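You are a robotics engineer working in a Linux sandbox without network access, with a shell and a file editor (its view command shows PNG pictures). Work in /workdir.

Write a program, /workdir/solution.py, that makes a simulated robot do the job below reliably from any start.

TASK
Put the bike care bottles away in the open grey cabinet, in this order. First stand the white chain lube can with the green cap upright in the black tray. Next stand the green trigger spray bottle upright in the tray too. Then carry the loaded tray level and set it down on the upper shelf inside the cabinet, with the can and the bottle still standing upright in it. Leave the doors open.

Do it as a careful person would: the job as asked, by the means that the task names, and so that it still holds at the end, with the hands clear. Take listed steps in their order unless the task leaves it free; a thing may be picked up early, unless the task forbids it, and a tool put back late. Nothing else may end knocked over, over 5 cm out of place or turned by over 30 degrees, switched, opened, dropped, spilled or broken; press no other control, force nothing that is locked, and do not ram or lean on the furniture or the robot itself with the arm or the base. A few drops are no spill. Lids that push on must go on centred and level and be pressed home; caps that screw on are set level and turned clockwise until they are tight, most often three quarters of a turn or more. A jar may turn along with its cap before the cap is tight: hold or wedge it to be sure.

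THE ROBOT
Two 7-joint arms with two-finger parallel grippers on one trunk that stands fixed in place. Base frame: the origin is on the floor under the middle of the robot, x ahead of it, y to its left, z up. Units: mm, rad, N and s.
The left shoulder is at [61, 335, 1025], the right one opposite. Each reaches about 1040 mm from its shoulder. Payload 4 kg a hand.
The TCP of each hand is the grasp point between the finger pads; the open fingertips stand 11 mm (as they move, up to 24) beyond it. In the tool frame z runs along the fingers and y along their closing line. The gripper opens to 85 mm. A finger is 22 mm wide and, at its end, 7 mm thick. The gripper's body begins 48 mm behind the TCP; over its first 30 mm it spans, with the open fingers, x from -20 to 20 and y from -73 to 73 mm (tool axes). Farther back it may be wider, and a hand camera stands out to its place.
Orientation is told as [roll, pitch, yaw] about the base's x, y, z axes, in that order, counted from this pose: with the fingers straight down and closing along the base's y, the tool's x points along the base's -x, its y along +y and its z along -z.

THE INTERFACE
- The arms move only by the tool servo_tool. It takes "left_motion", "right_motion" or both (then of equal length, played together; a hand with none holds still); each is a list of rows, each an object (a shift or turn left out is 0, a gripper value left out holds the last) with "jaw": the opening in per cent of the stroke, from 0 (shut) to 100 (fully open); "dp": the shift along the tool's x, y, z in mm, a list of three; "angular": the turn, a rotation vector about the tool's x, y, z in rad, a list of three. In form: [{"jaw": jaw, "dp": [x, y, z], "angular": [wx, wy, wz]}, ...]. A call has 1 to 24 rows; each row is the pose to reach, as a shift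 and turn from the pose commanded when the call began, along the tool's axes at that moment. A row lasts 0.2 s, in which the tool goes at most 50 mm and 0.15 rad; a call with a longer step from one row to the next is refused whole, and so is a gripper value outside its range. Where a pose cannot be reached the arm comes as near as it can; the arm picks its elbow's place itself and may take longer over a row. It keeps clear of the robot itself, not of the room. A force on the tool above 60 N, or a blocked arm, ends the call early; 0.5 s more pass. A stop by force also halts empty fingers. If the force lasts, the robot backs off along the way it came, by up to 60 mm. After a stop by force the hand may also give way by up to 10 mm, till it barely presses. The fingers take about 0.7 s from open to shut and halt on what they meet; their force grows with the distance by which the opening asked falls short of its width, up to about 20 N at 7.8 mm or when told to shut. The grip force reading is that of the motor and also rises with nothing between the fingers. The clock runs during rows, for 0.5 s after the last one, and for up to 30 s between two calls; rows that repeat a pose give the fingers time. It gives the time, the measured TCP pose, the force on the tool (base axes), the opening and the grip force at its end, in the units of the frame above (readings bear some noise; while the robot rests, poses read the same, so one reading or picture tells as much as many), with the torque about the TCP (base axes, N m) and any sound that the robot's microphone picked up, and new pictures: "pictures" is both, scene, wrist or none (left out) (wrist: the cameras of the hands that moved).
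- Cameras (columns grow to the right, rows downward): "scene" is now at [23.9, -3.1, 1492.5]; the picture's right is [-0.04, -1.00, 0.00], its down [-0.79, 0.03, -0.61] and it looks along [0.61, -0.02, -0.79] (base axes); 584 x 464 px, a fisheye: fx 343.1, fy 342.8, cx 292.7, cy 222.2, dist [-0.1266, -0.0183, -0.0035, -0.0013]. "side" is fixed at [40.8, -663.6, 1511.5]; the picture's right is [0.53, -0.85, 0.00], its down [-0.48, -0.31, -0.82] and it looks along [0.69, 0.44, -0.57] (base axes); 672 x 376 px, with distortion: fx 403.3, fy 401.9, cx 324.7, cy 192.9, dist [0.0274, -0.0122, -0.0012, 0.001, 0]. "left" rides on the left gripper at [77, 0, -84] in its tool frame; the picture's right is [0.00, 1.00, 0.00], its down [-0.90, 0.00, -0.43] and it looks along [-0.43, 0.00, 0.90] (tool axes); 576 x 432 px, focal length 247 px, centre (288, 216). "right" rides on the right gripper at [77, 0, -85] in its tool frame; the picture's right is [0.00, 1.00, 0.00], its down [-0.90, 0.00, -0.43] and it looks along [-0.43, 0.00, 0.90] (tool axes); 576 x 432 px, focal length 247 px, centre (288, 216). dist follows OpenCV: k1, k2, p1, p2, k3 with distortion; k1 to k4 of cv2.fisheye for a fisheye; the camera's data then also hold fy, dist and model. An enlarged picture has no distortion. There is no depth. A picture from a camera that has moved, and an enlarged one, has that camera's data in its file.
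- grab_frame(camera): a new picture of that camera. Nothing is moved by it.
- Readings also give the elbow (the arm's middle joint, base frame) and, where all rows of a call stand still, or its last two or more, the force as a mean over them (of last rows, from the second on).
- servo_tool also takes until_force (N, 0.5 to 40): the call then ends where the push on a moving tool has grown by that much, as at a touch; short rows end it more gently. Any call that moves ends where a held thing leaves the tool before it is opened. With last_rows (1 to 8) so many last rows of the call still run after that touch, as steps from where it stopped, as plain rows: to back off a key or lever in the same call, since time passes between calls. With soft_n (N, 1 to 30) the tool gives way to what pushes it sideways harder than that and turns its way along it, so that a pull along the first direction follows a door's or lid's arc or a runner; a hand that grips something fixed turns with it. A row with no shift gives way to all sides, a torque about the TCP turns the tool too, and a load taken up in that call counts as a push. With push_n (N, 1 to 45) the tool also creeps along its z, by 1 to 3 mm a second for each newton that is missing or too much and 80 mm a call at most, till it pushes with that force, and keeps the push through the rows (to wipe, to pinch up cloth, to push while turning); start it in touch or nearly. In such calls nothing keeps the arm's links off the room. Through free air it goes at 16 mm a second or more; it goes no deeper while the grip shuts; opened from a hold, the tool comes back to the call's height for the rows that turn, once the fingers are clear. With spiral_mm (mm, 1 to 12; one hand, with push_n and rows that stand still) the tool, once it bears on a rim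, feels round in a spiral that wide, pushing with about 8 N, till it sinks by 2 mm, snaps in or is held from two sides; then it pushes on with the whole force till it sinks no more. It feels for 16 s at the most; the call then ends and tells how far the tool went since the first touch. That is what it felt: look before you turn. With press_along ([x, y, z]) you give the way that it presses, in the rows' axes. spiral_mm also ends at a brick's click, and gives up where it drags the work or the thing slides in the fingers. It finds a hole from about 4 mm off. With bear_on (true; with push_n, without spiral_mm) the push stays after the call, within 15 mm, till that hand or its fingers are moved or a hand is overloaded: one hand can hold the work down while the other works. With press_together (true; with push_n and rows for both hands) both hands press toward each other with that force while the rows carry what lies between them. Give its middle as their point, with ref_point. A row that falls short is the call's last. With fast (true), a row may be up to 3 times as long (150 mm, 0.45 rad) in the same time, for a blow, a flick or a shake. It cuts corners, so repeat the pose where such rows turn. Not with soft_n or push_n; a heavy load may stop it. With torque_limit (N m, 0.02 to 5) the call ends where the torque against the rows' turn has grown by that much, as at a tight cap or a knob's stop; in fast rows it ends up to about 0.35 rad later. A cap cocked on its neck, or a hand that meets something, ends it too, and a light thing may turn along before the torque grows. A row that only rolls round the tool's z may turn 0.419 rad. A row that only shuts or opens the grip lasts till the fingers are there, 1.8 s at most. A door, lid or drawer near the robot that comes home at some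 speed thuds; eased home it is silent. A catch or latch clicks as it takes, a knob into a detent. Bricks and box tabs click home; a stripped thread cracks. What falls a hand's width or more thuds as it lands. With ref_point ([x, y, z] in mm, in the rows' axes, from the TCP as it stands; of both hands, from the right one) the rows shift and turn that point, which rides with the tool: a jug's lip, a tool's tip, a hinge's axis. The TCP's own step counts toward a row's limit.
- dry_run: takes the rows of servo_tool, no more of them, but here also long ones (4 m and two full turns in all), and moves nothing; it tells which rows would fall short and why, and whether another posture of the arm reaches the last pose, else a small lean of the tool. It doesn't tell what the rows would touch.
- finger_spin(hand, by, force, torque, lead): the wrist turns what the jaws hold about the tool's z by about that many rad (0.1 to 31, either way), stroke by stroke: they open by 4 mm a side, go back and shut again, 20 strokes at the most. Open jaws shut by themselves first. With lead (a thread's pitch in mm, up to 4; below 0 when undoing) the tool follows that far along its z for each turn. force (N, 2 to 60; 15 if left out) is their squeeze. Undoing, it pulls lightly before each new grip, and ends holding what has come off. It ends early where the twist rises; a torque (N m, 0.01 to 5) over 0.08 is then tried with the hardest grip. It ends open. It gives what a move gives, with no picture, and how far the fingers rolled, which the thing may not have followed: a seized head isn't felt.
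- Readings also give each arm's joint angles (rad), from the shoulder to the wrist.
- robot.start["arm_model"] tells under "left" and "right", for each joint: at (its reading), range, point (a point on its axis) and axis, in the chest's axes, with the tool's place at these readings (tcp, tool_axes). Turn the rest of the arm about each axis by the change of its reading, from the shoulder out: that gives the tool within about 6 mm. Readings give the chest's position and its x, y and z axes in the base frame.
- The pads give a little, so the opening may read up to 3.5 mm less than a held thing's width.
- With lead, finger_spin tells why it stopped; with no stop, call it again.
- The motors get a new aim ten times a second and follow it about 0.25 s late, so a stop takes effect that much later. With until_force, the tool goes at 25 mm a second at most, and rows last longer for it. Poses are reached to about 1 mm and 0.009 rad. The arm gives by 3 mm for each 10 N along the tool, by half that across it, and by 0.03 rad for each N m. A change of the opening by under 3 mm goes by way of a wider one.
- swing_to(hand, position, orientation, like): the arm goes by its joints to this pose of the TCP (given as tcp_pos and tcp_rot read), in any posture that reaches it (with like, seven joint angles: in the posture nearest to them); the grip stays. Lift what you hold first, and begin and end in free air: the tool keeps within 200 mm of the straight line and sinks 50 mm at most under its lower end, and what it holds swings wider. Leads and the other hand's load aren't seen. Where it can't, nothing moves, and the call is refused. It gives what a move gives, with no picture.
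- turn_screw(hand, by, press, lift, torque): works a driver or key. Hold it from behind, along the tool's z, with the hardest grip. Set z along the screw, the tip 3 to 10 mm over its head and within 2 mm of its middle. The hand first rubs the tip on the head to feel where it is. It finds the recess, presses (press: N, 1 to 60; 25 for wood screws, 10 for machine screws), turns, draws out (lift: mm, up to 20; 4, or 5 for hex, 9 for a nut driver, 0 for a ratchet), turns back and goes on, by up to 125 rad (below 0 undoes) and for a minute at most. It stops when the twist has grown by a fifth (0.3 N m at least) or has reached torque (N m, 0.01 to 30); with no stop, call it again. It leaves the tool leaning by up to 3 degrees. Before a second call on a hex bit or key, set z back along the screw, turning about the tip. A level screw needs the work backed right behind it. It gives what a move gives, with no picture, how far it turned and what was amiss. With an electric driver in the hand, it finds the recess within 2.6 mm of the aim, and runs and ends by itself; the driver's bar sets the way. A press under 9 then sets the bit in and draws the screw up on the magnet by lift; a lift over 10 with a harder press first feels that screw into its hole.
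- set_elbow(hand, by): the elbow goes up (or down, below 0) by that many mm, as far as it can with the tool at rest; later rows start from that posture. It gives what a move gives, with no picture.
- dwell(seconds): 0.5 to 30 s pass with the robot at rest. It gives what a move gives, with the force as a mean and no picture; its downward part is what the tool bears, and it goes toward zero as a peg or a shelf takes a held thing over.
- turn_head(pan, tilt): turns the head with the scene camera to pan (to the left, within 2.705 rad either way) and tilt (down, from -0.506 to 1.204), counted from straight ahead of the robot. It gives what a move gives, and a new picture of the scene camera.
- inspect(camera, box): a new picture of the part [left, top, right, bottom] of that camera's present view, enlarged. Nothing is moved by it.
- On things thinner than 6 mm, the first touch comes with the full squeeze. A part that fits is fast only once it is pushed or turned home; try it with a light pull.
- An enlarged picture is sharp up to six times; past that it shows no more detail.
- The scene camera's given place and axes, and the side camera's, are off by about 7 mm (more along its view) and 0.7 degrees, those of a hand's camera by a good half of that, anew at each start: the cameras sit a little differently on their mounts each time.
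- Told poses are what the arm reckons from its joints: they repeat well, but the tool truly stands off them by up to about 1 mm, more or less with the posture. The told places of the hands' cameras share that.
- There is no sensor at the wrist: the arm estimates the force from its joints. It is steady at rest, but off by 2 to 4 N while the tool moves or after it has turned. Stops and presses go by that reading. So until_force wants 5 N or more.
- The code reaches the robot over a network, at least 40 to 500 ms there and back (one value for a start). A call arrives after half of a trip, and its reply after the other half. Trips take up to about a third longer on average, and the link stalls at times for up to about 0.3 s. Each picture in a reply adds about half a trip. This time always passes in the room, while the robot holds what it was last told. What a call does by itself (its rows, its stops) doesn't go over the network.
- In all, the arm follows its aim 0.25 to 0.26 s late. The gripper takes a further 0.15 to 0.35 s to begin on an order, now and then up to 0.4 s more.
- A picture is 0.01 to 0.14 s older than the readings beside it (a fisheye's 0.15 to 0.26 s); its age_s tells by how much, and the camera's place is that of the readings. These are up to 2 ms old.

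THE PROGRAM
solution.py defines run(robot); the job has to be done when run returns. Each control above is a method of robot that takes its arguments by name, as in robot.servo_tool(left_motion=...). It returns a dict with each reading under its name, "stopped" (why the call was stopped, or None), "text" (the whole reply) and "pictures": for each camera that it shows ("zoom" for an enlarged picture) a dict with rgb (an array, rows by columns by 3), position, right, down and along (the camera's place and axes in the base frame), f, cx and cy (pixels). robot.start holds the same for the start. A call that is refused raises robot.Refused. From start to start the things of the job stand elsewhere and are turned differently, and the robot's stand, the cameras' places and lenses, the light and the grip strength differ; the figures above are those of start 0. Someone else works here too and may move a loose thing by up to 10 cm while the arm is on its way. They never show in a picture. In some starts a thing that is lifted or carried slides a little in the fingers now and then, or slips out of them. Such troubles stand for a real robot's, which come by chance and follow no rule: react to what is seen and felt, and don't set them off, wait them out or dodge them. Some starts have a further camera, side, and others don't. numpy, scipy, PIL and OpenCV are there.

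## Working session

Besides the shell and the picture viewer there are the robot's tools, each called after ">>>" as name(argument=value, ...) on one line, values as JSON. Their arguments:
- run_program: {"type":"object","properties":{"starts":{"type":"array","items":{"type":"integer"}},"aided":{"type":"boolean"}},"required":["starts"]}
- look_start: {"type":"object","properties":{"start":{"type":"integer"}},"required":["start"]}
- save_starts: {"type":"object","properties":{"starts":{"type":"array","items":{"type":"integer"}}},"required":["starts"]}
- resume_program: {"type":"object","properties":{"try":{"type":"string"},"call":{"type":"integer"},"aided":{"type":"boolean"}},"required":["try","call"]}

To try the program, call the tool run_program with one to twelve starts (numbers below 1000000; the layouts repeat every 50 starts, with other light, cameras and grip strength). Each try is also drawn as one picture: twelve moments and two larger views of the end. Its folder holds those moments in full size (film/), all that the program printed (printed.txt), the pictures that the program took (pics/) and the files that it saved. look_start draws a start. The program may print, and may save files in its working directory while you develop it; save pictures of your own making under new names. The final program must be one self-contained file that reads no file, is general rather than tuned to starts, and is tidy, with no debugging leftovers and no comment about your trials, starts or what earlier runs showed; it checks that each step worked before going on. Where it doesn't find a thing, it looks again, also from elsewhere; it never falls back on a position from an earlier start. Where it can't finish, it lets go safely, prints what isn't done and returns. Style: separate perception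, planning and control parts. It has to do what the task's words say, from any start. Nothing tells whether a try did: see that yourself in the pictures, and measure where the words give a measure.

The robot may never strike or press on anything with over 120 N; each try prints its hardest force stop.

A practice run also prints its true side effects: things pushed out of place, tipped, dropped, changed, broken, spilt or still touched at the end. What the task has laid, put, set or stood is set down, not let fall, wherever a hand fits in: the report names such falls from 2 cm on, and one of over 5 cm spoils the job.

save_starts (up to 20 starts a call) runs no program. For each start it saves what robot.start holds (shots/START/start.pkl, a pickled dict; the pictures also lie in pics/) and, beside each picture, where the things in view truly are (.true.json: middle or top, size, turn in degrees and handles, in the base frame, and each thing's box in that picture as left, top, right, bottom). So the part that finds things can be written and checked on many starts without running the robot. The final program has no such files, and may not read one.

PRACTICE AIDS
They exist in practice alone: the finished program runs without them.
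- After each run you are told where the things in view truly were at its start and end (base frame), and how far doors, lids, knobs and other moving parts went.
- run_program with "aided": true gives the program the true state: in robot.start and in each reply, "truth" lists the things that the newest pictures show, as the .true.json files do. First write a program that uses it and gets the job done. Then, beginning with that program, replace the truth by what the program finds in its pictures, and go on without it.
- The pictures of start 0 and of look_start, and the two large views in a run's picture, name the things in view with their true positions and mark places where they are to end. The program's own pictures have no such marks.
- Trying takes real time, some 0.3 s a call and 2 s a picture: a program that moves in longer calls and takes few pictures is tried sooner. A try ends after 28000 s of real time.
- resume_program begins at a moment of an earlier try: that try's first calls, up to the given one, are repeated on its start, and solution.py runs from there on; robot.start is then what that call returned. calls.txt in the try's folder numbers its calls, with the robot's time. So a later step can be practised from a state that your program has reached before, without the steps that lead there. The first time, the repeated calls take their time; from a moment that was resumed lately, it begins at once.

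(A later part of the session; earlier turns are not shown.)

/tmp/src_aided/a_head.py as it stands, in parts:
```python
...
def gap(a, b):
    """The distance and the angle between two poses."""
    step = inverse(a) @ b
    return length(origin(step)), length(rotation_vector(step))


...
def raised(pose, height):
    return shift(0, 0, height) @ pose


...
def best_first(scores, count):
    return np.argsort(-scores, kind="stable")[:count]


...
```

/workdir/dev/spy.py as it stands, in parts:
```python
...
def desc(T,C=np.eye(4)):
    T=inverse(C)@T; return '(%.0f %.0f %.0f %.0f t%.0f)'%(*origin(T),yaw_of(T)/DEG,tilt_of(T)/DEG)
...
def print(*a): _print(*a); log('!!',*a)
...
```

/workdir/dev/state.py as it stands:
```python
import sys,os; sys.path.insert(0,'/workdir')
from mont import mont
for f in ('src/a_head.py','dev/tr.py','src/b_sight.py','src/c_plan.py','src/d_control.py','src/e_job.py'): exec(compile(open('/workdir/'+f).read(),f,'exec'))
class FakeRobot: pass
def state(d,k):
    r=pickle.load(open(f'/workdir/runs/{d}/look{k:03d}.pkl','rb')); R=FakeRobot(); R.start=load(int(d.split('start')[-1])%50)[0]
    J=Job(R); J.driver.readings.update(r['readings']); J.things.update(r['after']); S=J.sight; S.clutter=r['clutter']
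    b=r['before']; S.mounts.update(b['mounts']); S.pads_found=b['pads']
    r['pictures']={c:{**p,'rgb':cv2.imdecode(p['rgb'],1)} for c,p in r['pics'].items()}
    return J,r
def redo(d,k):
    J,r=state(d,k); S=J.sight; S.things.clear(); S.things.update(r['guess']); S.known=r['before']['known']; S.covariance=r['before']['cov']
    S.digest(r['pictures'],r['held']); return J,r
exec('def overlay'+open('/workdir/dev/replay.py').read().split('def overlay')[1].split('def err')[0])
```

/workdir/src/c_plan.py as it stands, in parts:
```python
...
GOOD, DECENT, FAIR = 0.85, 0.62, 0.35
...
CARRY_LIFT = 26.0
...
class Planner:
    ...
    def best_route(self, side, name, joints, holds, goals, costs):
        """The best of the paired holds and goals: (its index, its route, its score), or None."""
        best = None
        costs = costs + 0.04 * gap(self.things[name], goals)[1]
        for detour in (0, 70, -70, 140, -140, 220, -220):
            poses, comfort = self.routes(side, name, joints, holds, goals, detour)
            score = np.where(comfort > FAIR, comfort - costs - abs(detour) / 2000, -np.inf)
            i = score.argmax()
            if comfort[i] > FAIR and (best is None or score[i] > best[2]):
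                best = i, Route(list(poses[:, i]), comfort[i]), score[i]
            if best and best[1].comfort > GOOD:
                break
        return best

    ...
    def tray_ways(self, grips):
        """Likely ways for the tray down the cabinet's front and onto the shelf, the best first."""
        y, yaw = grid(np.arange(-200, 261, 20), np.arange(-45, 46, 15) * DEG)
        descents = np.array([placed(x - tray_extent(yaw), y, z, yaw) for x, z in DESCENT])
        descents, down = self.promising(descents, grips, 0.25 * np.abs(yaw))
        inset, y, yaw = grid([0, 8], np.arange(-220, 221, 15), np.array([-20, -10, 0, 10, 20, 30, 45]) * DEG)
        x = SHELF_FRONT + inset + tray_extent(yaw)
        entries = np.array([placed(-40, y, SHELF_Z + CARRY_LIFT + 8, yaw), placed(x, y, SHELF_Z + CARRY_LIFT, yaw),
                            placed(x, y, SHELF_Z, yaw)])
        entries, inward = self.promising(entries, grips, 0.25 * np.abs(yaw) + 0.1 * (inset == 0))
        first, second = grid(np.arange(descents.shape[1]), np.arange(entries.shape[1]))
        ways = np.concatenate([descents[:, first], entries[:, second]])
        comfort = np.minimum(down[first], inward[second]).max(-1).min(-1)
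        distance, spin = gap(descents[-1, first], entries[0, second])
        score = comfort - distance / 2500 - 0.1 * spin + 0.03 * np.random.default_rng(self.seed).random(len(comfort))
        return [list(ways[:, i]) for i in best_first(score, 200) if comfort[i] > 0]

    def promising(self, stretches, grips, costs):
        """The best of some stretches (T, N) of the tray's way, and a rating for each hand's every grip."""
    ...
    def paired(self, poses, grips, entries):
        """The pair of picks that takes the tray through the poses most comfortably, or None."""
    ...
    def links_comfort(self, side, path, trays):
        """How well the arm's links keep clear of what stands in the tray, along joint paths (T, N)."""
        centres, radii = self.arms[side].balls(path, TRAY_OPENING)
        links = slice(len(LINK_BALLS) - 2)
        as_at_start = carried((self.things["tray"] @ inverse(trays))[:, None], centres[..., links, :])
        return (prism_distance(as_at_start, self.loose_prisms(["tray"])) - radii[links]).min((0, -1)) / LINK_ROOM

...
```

```bash
cd /workdir && export OMP_NUM_THREADS=1 OPENBLAS_NUM_THREADS=1 && cat >> /tmp/t4.py <<'E'
        lc=p.links_comfort(side,path[:len(trays),th],trays); both=np.minimum(c.min(0),lc); k=both.argmax(); print('         with links %.2f'%both[k],(both>FAIR).sum(),'lean',16+4*index[th][k],ready[th][k])
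E
python /tmp/t4.py 1 105 60 0 2; cat > /tmp/t5.py <<'E'
exec(open('/tmp/t4.py').read().split('for way in')[0])
t=time.time(); ways=p.tray_ways(grips); print(len(ways),time.time()-t)
for i,way in enumerate(ways[:120]):
    t=time.time(); r=p.paired([start, raised(start, CARRY_LIFT), *way],grips,entries)
    if r or i%10==0: print(i,desc(way[0],C),desc(way[-1],C),r and '%.2f'%r.route.comfort,'%.1fs'%(time.time()-t))
E
python /tmp/t5.py 1 105 60 0
```

```text
[178, 191]
(-154.2 180.0 926.0 45.0) (170.5 80.0 482.0 30.0) None
     left 75 best 1.00 lean 36 at (105.0 60.0 900.0 0.0) prism0 ball18 1.03 slack 3.85(q4) torque 22.7 entry 1.00
         with links 1.00 11 lean 36 [-0.12  0.71 -1.15  1.75 -1.73 -0.85  1.49]
     right 146 best 0.69 lean 44 at (-154.2 180.0 825.0 45.0) prism13 ball4 3.18 slack 0.69(q4) torque 17.9 entry 1.00
         with links 0.69 6 lean 44 [ 1.3   1.11  1.85  2.13  1.35 -1.26 -2.13]
(-154.2 180.0 926.0 45.0) (170.5 65.0 482.0 30.0) None
     left 74 best 1.00 lean 36 at (105.0 60.0 900.0 0.0) prism0 ball18 1.03 slack 3.85(q4) torque 22.7 entry 1.00
         with links 1.00 11 lean 36 [-0.12  0.71 -1.15  1.75 -1.73 -0.85  1.49]
     right 146 best 0.69 lean 44 at (-154.2 180.0 825.0 45.0) prism13 ball4 3.18 slack 0.69(q4) torque 17.9 entry 1.00
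         with links 0.69 6 lean 44 [ 1.3   1.11  1.85  2.13  1.35 -1.26 -2.13]
[178, 191]
200 0.04173159599304199
0 (-154.2 180.0 926.0 45.0) (170.5 80.0 482.0 30.0) None 0.4s
10 (-154.2 200.0 926.0 45.0) (170.5 65.0 482.0 30.0) None 0.5s
15 (-154.2 100.0 926.0 45.0) (146.4 95.0 482.0 10.0) 0.39 0.5s
16 (-154.2 180.0 926.0 45.0) (164.3 65.0 482.0 20.0) 0.43 0.4s
17 (-154.2 100.0 926.0 45.0) (154.4 80.0 482.0 10.0) 0.35 0.3s
18 (-154.2 40.0 926.0 -45.0) (154.4 65.0 482.0 -10.0) 0.74 0.3s
19 (-154.2 140.0 926.0 45.0) (146.4 110.0 482.0 10.0) 0.49 0.3s
20 (-154.2 40.0 926.0 -45.0) (146.4 50.0 482.0 -10.0) 0.74 0.4s
23 (-154.2 120.0 926.0 45.0) (146.4 65.0 482.0 10.0) 0.42 0.3s
24 (-154.2 180.0 926.0 45.0) (164.3 80.0 482.0 20.0) 0.51 0.3s
25 (-154.2 100.0 926.0 45.0) (146.4 65.0 482.0 10.0) 0.35 0.3s
26 (-154.2 100.0 926.0 45.0) (146.4 80.0 482.0 10.0) 0.35 0.3s
27 (-154.2 120.0 926.0 45.0) (146.4 125.0 482.0 10.0) 0.50 0.3s
29 (-154.2 180.0 926.0 45.0) (164.3 95.0 482.0 20.0) 0.52 0.3s
30 (-154.2 160.0 926.0 45.0) (170.5 35.0 482.0 30.0) None 0.3s
31 (-154.2 120.0 926.0 45.0) (154.4 65.0 482.0 10.0) 0.42 0.3s
32 (-154.2 140.0 926.0 45.0) (146.4 65.0 482.0 10.0) 0.42 0.3s
33 (-154.2 40.0 926.0 -45.0) (146.4 65.0 482.0 -10.0) 0.74 0.3s
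34 (-154.2 40.0 926.0 -45.0) (146.4 35.0 482.0 -10.0) 0.74 0.3s
35 (-154.2 160.0 926.0 45.0) (164.3 80.0 482.0 20.0) 0.36 0.3s
37 (-154.2 160.0 926.0 45.0) (164.3 95.0 482.0 20.0) 0.38 0.3s
38 (-154.2 160.0 926.0 45.0) (164.3 65.0 482.0 20.0) 0.35 0.3s
39 (-154.2 140.0 926.0 45.0) (154.4 80.0 482.0 10.0) 0.51 0.3s
40 (-154.2 140.0 926.0 45.0) (146.4 80.0 482.0 10.0) 0.46 0.3s
41 (-154.2 140.0 926.0 45.0) (154.4 65.0 482.0 10.0) 0.52 0.3s
42 (-154.2 100.0 926.0 45.0) (154.4 65.0 482.0 10.0) 0.35 0.3s
43 (-154.2 120.0 926.0 45.0) (146.4 35.0 482.0 10.0) 0.42 0.3s
46 (-154.2 100.0 926.0 45.0) (146.4 110.0 482.0 10.0) 0.39 0.3s
47 (-154.2 200.0 926.0 45.0) (146.4 110.0 482.0 10.0) 0.61 0.4s
48 (-154.2 160.0 926.0 45.0) (154.4 80.0 482.0 10.0) 0.51 0.3s
49 (-154.2 180.0 926.0 45.0) (146.4 95.0 482.0 10.0) 0.53 0.3s
50 (-154.2 160.0 926.0 45.0) (146.4 65.0 482.0 10.0) 0.62 0.3s
51 (-154.2 120.0 926.0 45.0) (146.4 110.0 482.0 10.0) 0.46 0.3s
52 (-154.2 140.0 926.0 45.0) (146.4 95.0 482.0 10.0) 0.42 0.3s
53 (-154.2 140.0 926.0 45.0) (146.4 35.0 482.0 10.0) 0.42 0.3s
55 (-154.2 100.0 926.0 45.0) (154.4 50.0 482.0 10.0) 0.35 0.3s
56 (-154.2 160.0 926.0 45.0) (146.4 95.0 482.0 10.0) 0.56 0.3s
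58 (-154.2 120.0 926.0 45.0) (154.4 50.0 482.0 10.0) 0.42 0.3s
59 (-154.2 200.0 926.0 45.0) (164.3 95.0 482.0 20.0) 0.52 0.3s
60 (-154.2 40.0 926.0 -45.0) (154.4 35.0 482.0 -10.0) 0.74 0.3s
62 (-154.2 60.0 926.0 45.0) (133.0 80.0 482.0 0.0) 0.81 0.3s
63 (-154.2 200.0 926.0 45.0) (164.3 80.0 482.0 20.0) 0.47 0.3s
64 (-154.2 140.0 926.0 45.0) (154.4 35.0 482.0 10.0) 0.40 0.3s
65 (-154.2 60.0 926.0 -45.0) (133.0 65.0 482.0 0.0) 0.84 0.3s
66 (-154.2 60.0 926.0 45.0) (133.0 35.0 482.0 0.0) 0.68 0.3s
67 (-154.2 40.0 926.0 45.0) (133.0 35.0 482.0 0.0) 0.66 0.3s
68 (-154.2 60.0 926.0 45.0) (133.0 50.0 482.0 0.0) 0.72 0.3s
69 (-154.2 200.0 926.0 45.0) (146.4 125.0 482.0 10.0) 0.65 0.3s
70 (-154.2 60.0 926.0 -45.0) (133.0 20.0 482.0 0.0) 0.84 0.3s
71 (-154.2 20.0 926.0 45.0) (141.0 20.0 482.0 0.0) 0.65 0.3s
72 (-154.2 100.0 926.0 45.0) (141.0 65.0 482.0 0.0) 0.65 0.3s
73 (-154.2 100.0 926.0 45.0) (133.0 65.0 482.0 0.0) 0.81 0.3s
74 (-154.2 160.0 926.0 45.0) (146.4 80.0 482.0 10.0) 0.62 0.3s
76 (-154.2 200.0 926.0 45.0) (154.4 65.0 482.0 10.0) 0.54 0.3s
77 (-154.2 100.0 926.0 45.0) (146.4 125.0 482.0 10.0) 0.46 0.3s
78 (-154.2 180.0 926.0 45.0) (146.4 110.0 482.0 10.0) 0.57 0.3s
79 (-154.2 60.0 926.0 -45.0) (141.0 50.0 482.0 0.0) 0.73 0.3s
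80 (-154.2 40.0 926.0 -45.0) (133.0 35.0 482.0 0.0) 0.93 0.4s
81 (-154.2 160.0 926.0 45.0) (154.4 65.0 482.0 10.0) 0.54 0.4s
82 (-154.2 60.0 926.0 45.0) (141.0 35.0 482.0 0.0) 0.66 0.3s
83 (-154.2 200.0 926.0 45.0) (164.3 50.0 482.0 20.0) 0.38 0.4s
85 (-154.2 0.0 926.0 45.0) (133.0 20.0 482.0 0.0) 0.73 0.3s
86 (-154.2 40.0 926.0 45.0) (133.0 65.0 482.0 0.0) 0.74 0.3s
87 (-154.2 40.0 926.0 45.0) (133.0 95.0 482.0 0.0) 0.78 0.3s
88 (-154.2 60.0 926.0 -45.0) (141.0 20.0 482.0 0.0) 0.79 0.3s
90 (-154.2 40.0 926.0 -45.0) (141.0 35.0 482.0 0.0) 0.76 0.3s
91 (-154.2 40.0 926.0 45.0) (141.0 50.0 482.0 0.0) 0.73 0.3s
92 (-154.2 100.0 926.0 45.0) (141.0 50.0 482.0 0.0) 0.63 0.3s
93 (-154.2 160.0 926.0 45.0) (146.4 110.0 482.0 10.0) 0.53 0.3s
94 (-154.2 40.0 926.0 45.0) (133.0 20.0 482.0 0.0) 0.73 0.4s
95 (-154.2 120.0 926.0 45.0) (154.4 35.0 482.0 10.0) 0.42 0.4s
96 (-154.2 140.0 926.0 45.0) (141.0 65.0 482.0 0.0) 0.80 0.3s
97 (-154.2 120.0 926.0 45.0) (154.4 80.0 482.0 10.0) 0.42 0.3s
98 (-154.2 160.0 926.0 45.0) (141.0 95.0 482.0 0.0) 0.73 0.4s
99 (-154.2 20.0 926.0 45.0) (141.0 65.0 482.0 0.0) 0.53 0.3s
100 (-154.2 60.0 926.0 45.0) (133.0 20.0 482.0 0.0) 0.67 0.3s
101 (-154.2 100.0 926.0 45.0) (146.4 50.0 482.0 10.0) 0.35 0.3s
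102 (-154.2 40.0 926.0 45.0) (141.0 20.0 482.0 0.0) 0.68 0.3s
103 (-154.2 40.0 926.0 45.0) (141.0 65.0 482.0 0.0) 0.73 0.3s
104 (-154.2 40.0 926.0 -45.0) (133.0 110.0 482.0 0.0) 1.00 0.3s
106 (-154.2 60.0 926.0 45.0) (141.0 65.0 482.0 0.0) 0.64 0.3s
107 (-154.2 -60.0 926.0 45.0) (141.0 20.0 482.0 0.0) 0.58 0.3s
108 (-154.2 140.0 926.0 45.0) (146.4 50.0 482.0 10.0) 0.42 0.3s
109 (-154.2 60.0 926.0 45.0) (133.0 65.0 482.0 0.0) 0.76 0.3s
110 (-154.2 200.0 926.0 45.0) (146.4 80.0 482.0 10.0) 0.67 0.4s
111 (-154.2 40.0 926.0 45.0) (141.0 95.0 482.0 0.0) 0.66 0.3s
112 (-154.2 140.0 926.0 45.0) (146.4 20.0 482.0 10.0) 0.42 0.4s
113 (-154.2 80.0 926.0 45.0) (133.0 110.0 482.0 0.0) 0.85 0.3s
114 (-154.2 180.0 926.0 45.0) (146.4 50.0 482.0 10.0) 0.71 0.4s
115 (-154.2 120.0 926.0 45.0) (146.4 80.0 482.0 10.0) 0.42 0.3s
116 (-154.2 140.0 926.0 45.0) (146.4 125.0 482.0 10.0) 0.53 0.3s
117 (-154.2 20.0 926.0 45.0) (141.0 80.0 482.0 0.0) 0.60 0.4s
118 (-154.2 140.0 926.0 45.0) (141.0 95.0 482.0 0.0) 0.66 0.4s
119 (-154.2 80.0 926.0 45.0) (141.0 80.0 482.0 0.0) 0.67 0.3s
```

```bash
cd /workdir && export OMP_NUM_THREADS=1 OPENBLAS_NUM_THREADS=1 && python - <<'E'
s=open('src/c_plan.py').read()
s=s.replace('''"""Likely ways for the tray down the cabinet's front and onto the shelf, the best first."""''','''"""Likely ways (T, N) for the tray down the cabinet's front and onto the shelf, and a score for each."""''')
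s=s.replace("entries, inward = self.promising(entries, grips, 0.25 * np.abs(yaw) + 0.1 * (inset == 0))","entries, inward = self.promising(entries, grips, 0.6 * np.abs(yaw) + 0.1 * (inset == 0))")
s=s.replace('''        return [list(ways[:, i]) for i in best_first(score, 200) if comfort[i] > 0]
''','''        return ways[:, comfort > 0], score[comfort > 0]
''')
s=s.replace('''        best = None
        for way in self.tray_ways(grips)[:attempts]:
            poses = [start, raised(start, CARRY_LIFT), *way]
            found = self.paired(poses, grips, entries)
            if found and (best is None or found.route.comfort > best.route.comfort):
                best = found
            if best and best.route.comfort > enough:
                break
        return best
''','''        best, (ways, scores) = None, self.tray_ways(grips)
        for _ in range(min(attempts, len(scores))):
            i = scores.argmax()
            found = self.paired([start, raised(start, CARRY_LIFT), *ways[:, i]], grips, entries)
            comfort = found.route.comfort if found else FAIR - 0.1
            if found and (best is None or comfort > best.route.comfort):
                best = found
            if comfort > enough:
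                break
            distance, spin = gap(ways[:, i, None], ways)
            scores -= 0.5 * (1 - comfort) * np.exp(-distance / 60 - spin / 0.2).mean(0)     # like ways fare alike
            scores[i] = -np.inf
        return best
''')
open('src/c_plan.py','w').write(s)
E
(python dev/sim.py 0 $(seq 0 24) > /tmp/a.txt 2>&1 & python dev/sim.py 0 $(seq 25 49) > /tmp/b.txt 2>&1; wait); cat /tmp/a.txt /tmp/b.txt
```

```text
 0 ok    15s looks 27 swings 26/23 can l 1.00 | bottle r 1.00 | carry 0.73 (146.4 65.0 482.0 -10.0)
 1 ok    14s looks 33 swings 29/25 tray l 1.00 | can r 1.00 | bottle r 0.93 | carry 0.74 (154.4 65.0 482.0 -10.0)
 2 ok    11s looks 34 swings 39/33 tray l 1.00 | can l 1.00 | bottle l 1.00 | carry 0.90 (146.4 65.0 482.0 -10.0)
 3 ok    19s looks 34 swings 35/30 tray r 1.00 | can l 1.00 | bottle r 0.96 | carry 0.67 (154.4 50.0 482.0 -10.0)
 4 ok    13s looks 33 swings 36/27 tray r 1.00 | can l 1.00 | bottle r 0.89 | carry 0.80 (133.0 110.0 482.0 0.0)
 5 ok    16s looks 34 swings 39/32 tray r 1.00 | can l 1.00 | bottle r 0.64 | carry 0.69 (146.4 20.0 482.0 -10.0)
 6 ok    19s looks 34 swings 33/27 tray r 1.00 | can l 1.00 | bottle r 1.00 | carry 0.70 (146.4 35.0 482.0 10.0)
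 7 ok    14s looks 34 swings 31/24 tray r 1.00 | can l 1.00 | bottle r 1.00 | carry 0.84 (133.0 20.0 482.0 0.0)
 8 ok    37s looks 34 swings 31/27 tray r 1.00 | can l 1.00 | bottle r 1.00 | carry 0.66 (133.0 -100.0 482.0 0.0)
 9 ok    16s looks 27 swings 39/30 can l 1.00 | bottle r 1.00 | carry 0.72 (146.4 20.0 482.0 -10.0)
10 ok    60s looks 34 swings 33/28 tray l 1.00 | can l 1.00 | bottle r 0.71 | carry 0.65 (146.4 -25.0 482.0 -10.0)
11 ok    10s looks 34 swings 37/29 tray r 1.00 | can l 1.00 | bottle l 0.89 | carry 0.93 (133.0 65.0 482.0 0.0)
12 ok    17s looks 34 swings 45/35 tray l 0.58 | can l 1.00 | bottle r 1.00 | carry 0.81 (154.4 65.0 482.0 -10.0)
13 ok    19s looks 33 swings 35/30 tray r 1.00 | can l 1.00 | bottle r 1.00 | carry 0.80 (133.0 125.0 482.0 0.0)
14 ok    16s looks 34 swings 38/29 tray r 1.00 | can r 1.00 | bottle r 1.00 | carry 0.73 (133.0 125.0 482.0 0.0)
15 FAIL  12s looks 2 swings 6/6  STOP there is no place at which the tray can be loaded
16 ok    13s looks 40 swings 44/32 tray l 1.00 | can r 1.00 | bottle r 0.98 | bottle r 0.99 | carry 0.79 (133.0 95.0 482.0 0.0) Setback: there is no way on with the bottle.
17 ok    10s looks 27 swings 29/23 can l 1.00 | bottle r 1.00 | carry 0.74 (154.4 35.0 482.0 -10.0)
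18 ok    11s looks 34 swings 35/29 tray r 0.84 | can l 1.00 | bottle r 1.00 | carry 0.92 (133.0 65.0 482.0 0.0)
19 ok    17s looks 34 swings 35/32 tray r 1.00 | can l 1.00 | bottle r 0.83 | carry 0.73 (146.4 20.0 482.0 -10.0)
20 ok    16s looks 33 swings 33/28 tray r 1.00 | can r 1.00 | bottle r 1.00 | carry 0.80 (133.0 110.0 482.0 0.0)
21 ok    14s looks 34 swings 37/31 tray l 1.00 | can l 1.00 | bottle r 1.00 | carry 0.73 (146.4 20.0 482.0 -10.0)
22 ok    10s looks 27 swings 27/24 can l 1.00 | bottle r 1.00 | carry 0.82 (154.4 155.0 482.0 10.0)
23 ok    13s looks 34 swings 41/33 tray r 1.00 | can l 1.00 | bottle r 0.87 | carry 0.73 (146.4 35.0 482.0 -10.0)
24 ok    13s looks 34 swings 34/27 tray r 1.00 | can l 1.00 | bottle r 1.00 | carry 0.73 (154.4 155.0 482.0 10.0)
25 ok    16s looks 27 swings 30/22 can l 1.00 | bottle r 1.00 | carry 0.84 (133.0 5.0 482.0 0.0)
26 ok    13s looks 34 swings 33/28 tray r 1.00 | can l 1.00 | bottle r 0.84 | carry 0.81 (133.0 125.0 482.0 0.0)
27 ok    15s looks 40 swings 48/34 tray r 1.00 | can r 1.00 | bottle r 0.92 | bottle r 0.48 | carry 0.73 (146.4 20.0 482.0 -10.0) Setback: there is no way on with the bottle.
28 ok    13s looks 34 swings 35/29 tray r 1.00 | can l 1.00 | bottle r 1.00 | carry 0.73 (133.0 5.0 482.0 0.0)
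29 ok     6s looks 27 swings 31/25 can l 1.00 | bottle r 0.67 | carry 0.91 (133.0 65.0 482.0 0.0)
30 ok    15s looks 34 swings 37/30 tray r 1.00 | can l 1.00 | bottle r 0.89 | carry 0.73 (133.0 5.0 482.0 0.0)
31 ok    19s looks 34 swings 33/27 tray l 1.00 | can l 1.00 | bottle r 1.00 | carry 0.73 (154.4 35.0 482.0 -10.0)
32 ok    39s looks 34 swings 34/30 tray r 1.00 | can r 1.00 | bottle r 0.95 | carry 0.69 (133.0 -55.0 482.0 0.0)
33 ok     5s looks 34 swings 37/28 tray r 1.00 | can l 1.00 | bottle r 1.00 | carry 0.88 (133.0 110.0 482.0 0.0)
34 ok    13s looks 34 swings 44/35 tray r 1.00 | can l 1.00 | bottle r 1.00 | carry 0.76 (133.0 110.0 482.0 0.0)
35 ok    52s looks 34 swings 42/33 tray r 0.95 | can r 1.00 | bottle r 1.00 | carry 0.66 (133.0 -85.0 482.0 0.0)
36 ok    11s looks 26 swings 20/18 can r 1.00 | bottle r 1.00 | carry 0.77 (141.0 20.0 482.0 0.0)
37 ok    49s looks 34 swings 32/25 tray r 1.00 | can l 1.00 | bottle r 1.00 | carry 0.48 (133.0 -145.0 482.0 0.0)
38 ok    21s looks 34 swings 40/34 tray r 1.00 | can l 1.00 | bottle r 0.63 | carry 0.73 (146.4 20.0 482.0 -10.0)
39 ok     8s looks 34 swings 36/29 tray l 1.00 | can l 1.00 | bottle r 1.00 | carry 0.88 (133.0 110.0 482.0 0.0)
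40 ok     4s looks 27 swings 24/21 can l 1.00 | bottle r 1.00 | carry 0.91 (146.4 20.0 482.0 -10.0)
41 ok    15s looks 34 swings 39/33 tray l 1.00 | can l 1.00 | bottle r 1.00 | carry 0.73 (146.4 20.0 482.0 -10.0)
42 ok    12s looks 27 swings 33/27 can l 0.99 | bottle r 1.00 | carry 0.73 (133.0 20.0 482.0 0.0)
43 ok     6s looks 34 swings 34/26 tray r 1.00 | can l 1.00 | bottle r 1.00 | carry 0.93 (133.0 35.0 482.0 0.0)
44 ok    22s looks 34 swings 36/28 tray r 1.00 | can l 1.00 | bottle r 1.00 | carry 0.80 (133.0 5.0 482.0 0.0)
45 ok     7s looks 27 swings 26/23 can l 1.00 | bottle r 1.00 | carry 0.87 (146.4 20.0 482.0 -10.0)
46 ok    13s looks 34 swings 35/29 tray r 0.66 | can l 1.00 | bottle r 1.00 | carry 0.80 (133.0 110.0 482.0 0.0)
47 ok     4s looks 27 swings 35/27 can l 1.00 | bottle r 1.00 | carry 0.88 (133.0 110.0 482.0 0.0)
48 ok    23s looks 34 swings 36/30 tray r 1.00 | can l 1.00 | bottle r 0.62 | carry 0.74 (133.0 5.0 482.0 0.0)
49 ok     5s looks 27 swings 26/24 can r 1.00 | bottle r 1.00 | carry 0.91 (146.4 20.0 482.0 -10.0)
```

```bash
cd /workdir && cat mk.sh && wc -l src/* dev/*
```

```text
#!/bin/bash
# mk.sh [final]
cd /workdir; P="src/a_head.py src/b_sight.py src/c_plan.py src/d_control.py src/e_job.py"
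if [ "$1" = final ]; then ./build.sh solution.py $P; else ./build.sh solution.py $P dev/spy.py; fi
python -c "import ast;ast.parse(open('solution.py').read())" && python -m pyflakes solution.py 2>/dev/null | head
   330 src/a_head.py
   438 src/b_sight.py
   535 src/c_plan.py
    95 src/d_control.py
   310 src/e_job.py
   114 dev/base.py
    16 dev/e1.py
    55 dev/e2.py
    24 dev/e3.py
    14 dev/e4.py
    23 dev/e5.py
    13 dev/e6.py
    68 dev/job1.py
    41 dev/replay.py
    77 dev/sim.py
    44 dev/spy.py
    14 dev/state.py
    18 dev/tr.py
    48 dev/truthsight.py
  2277 total
```

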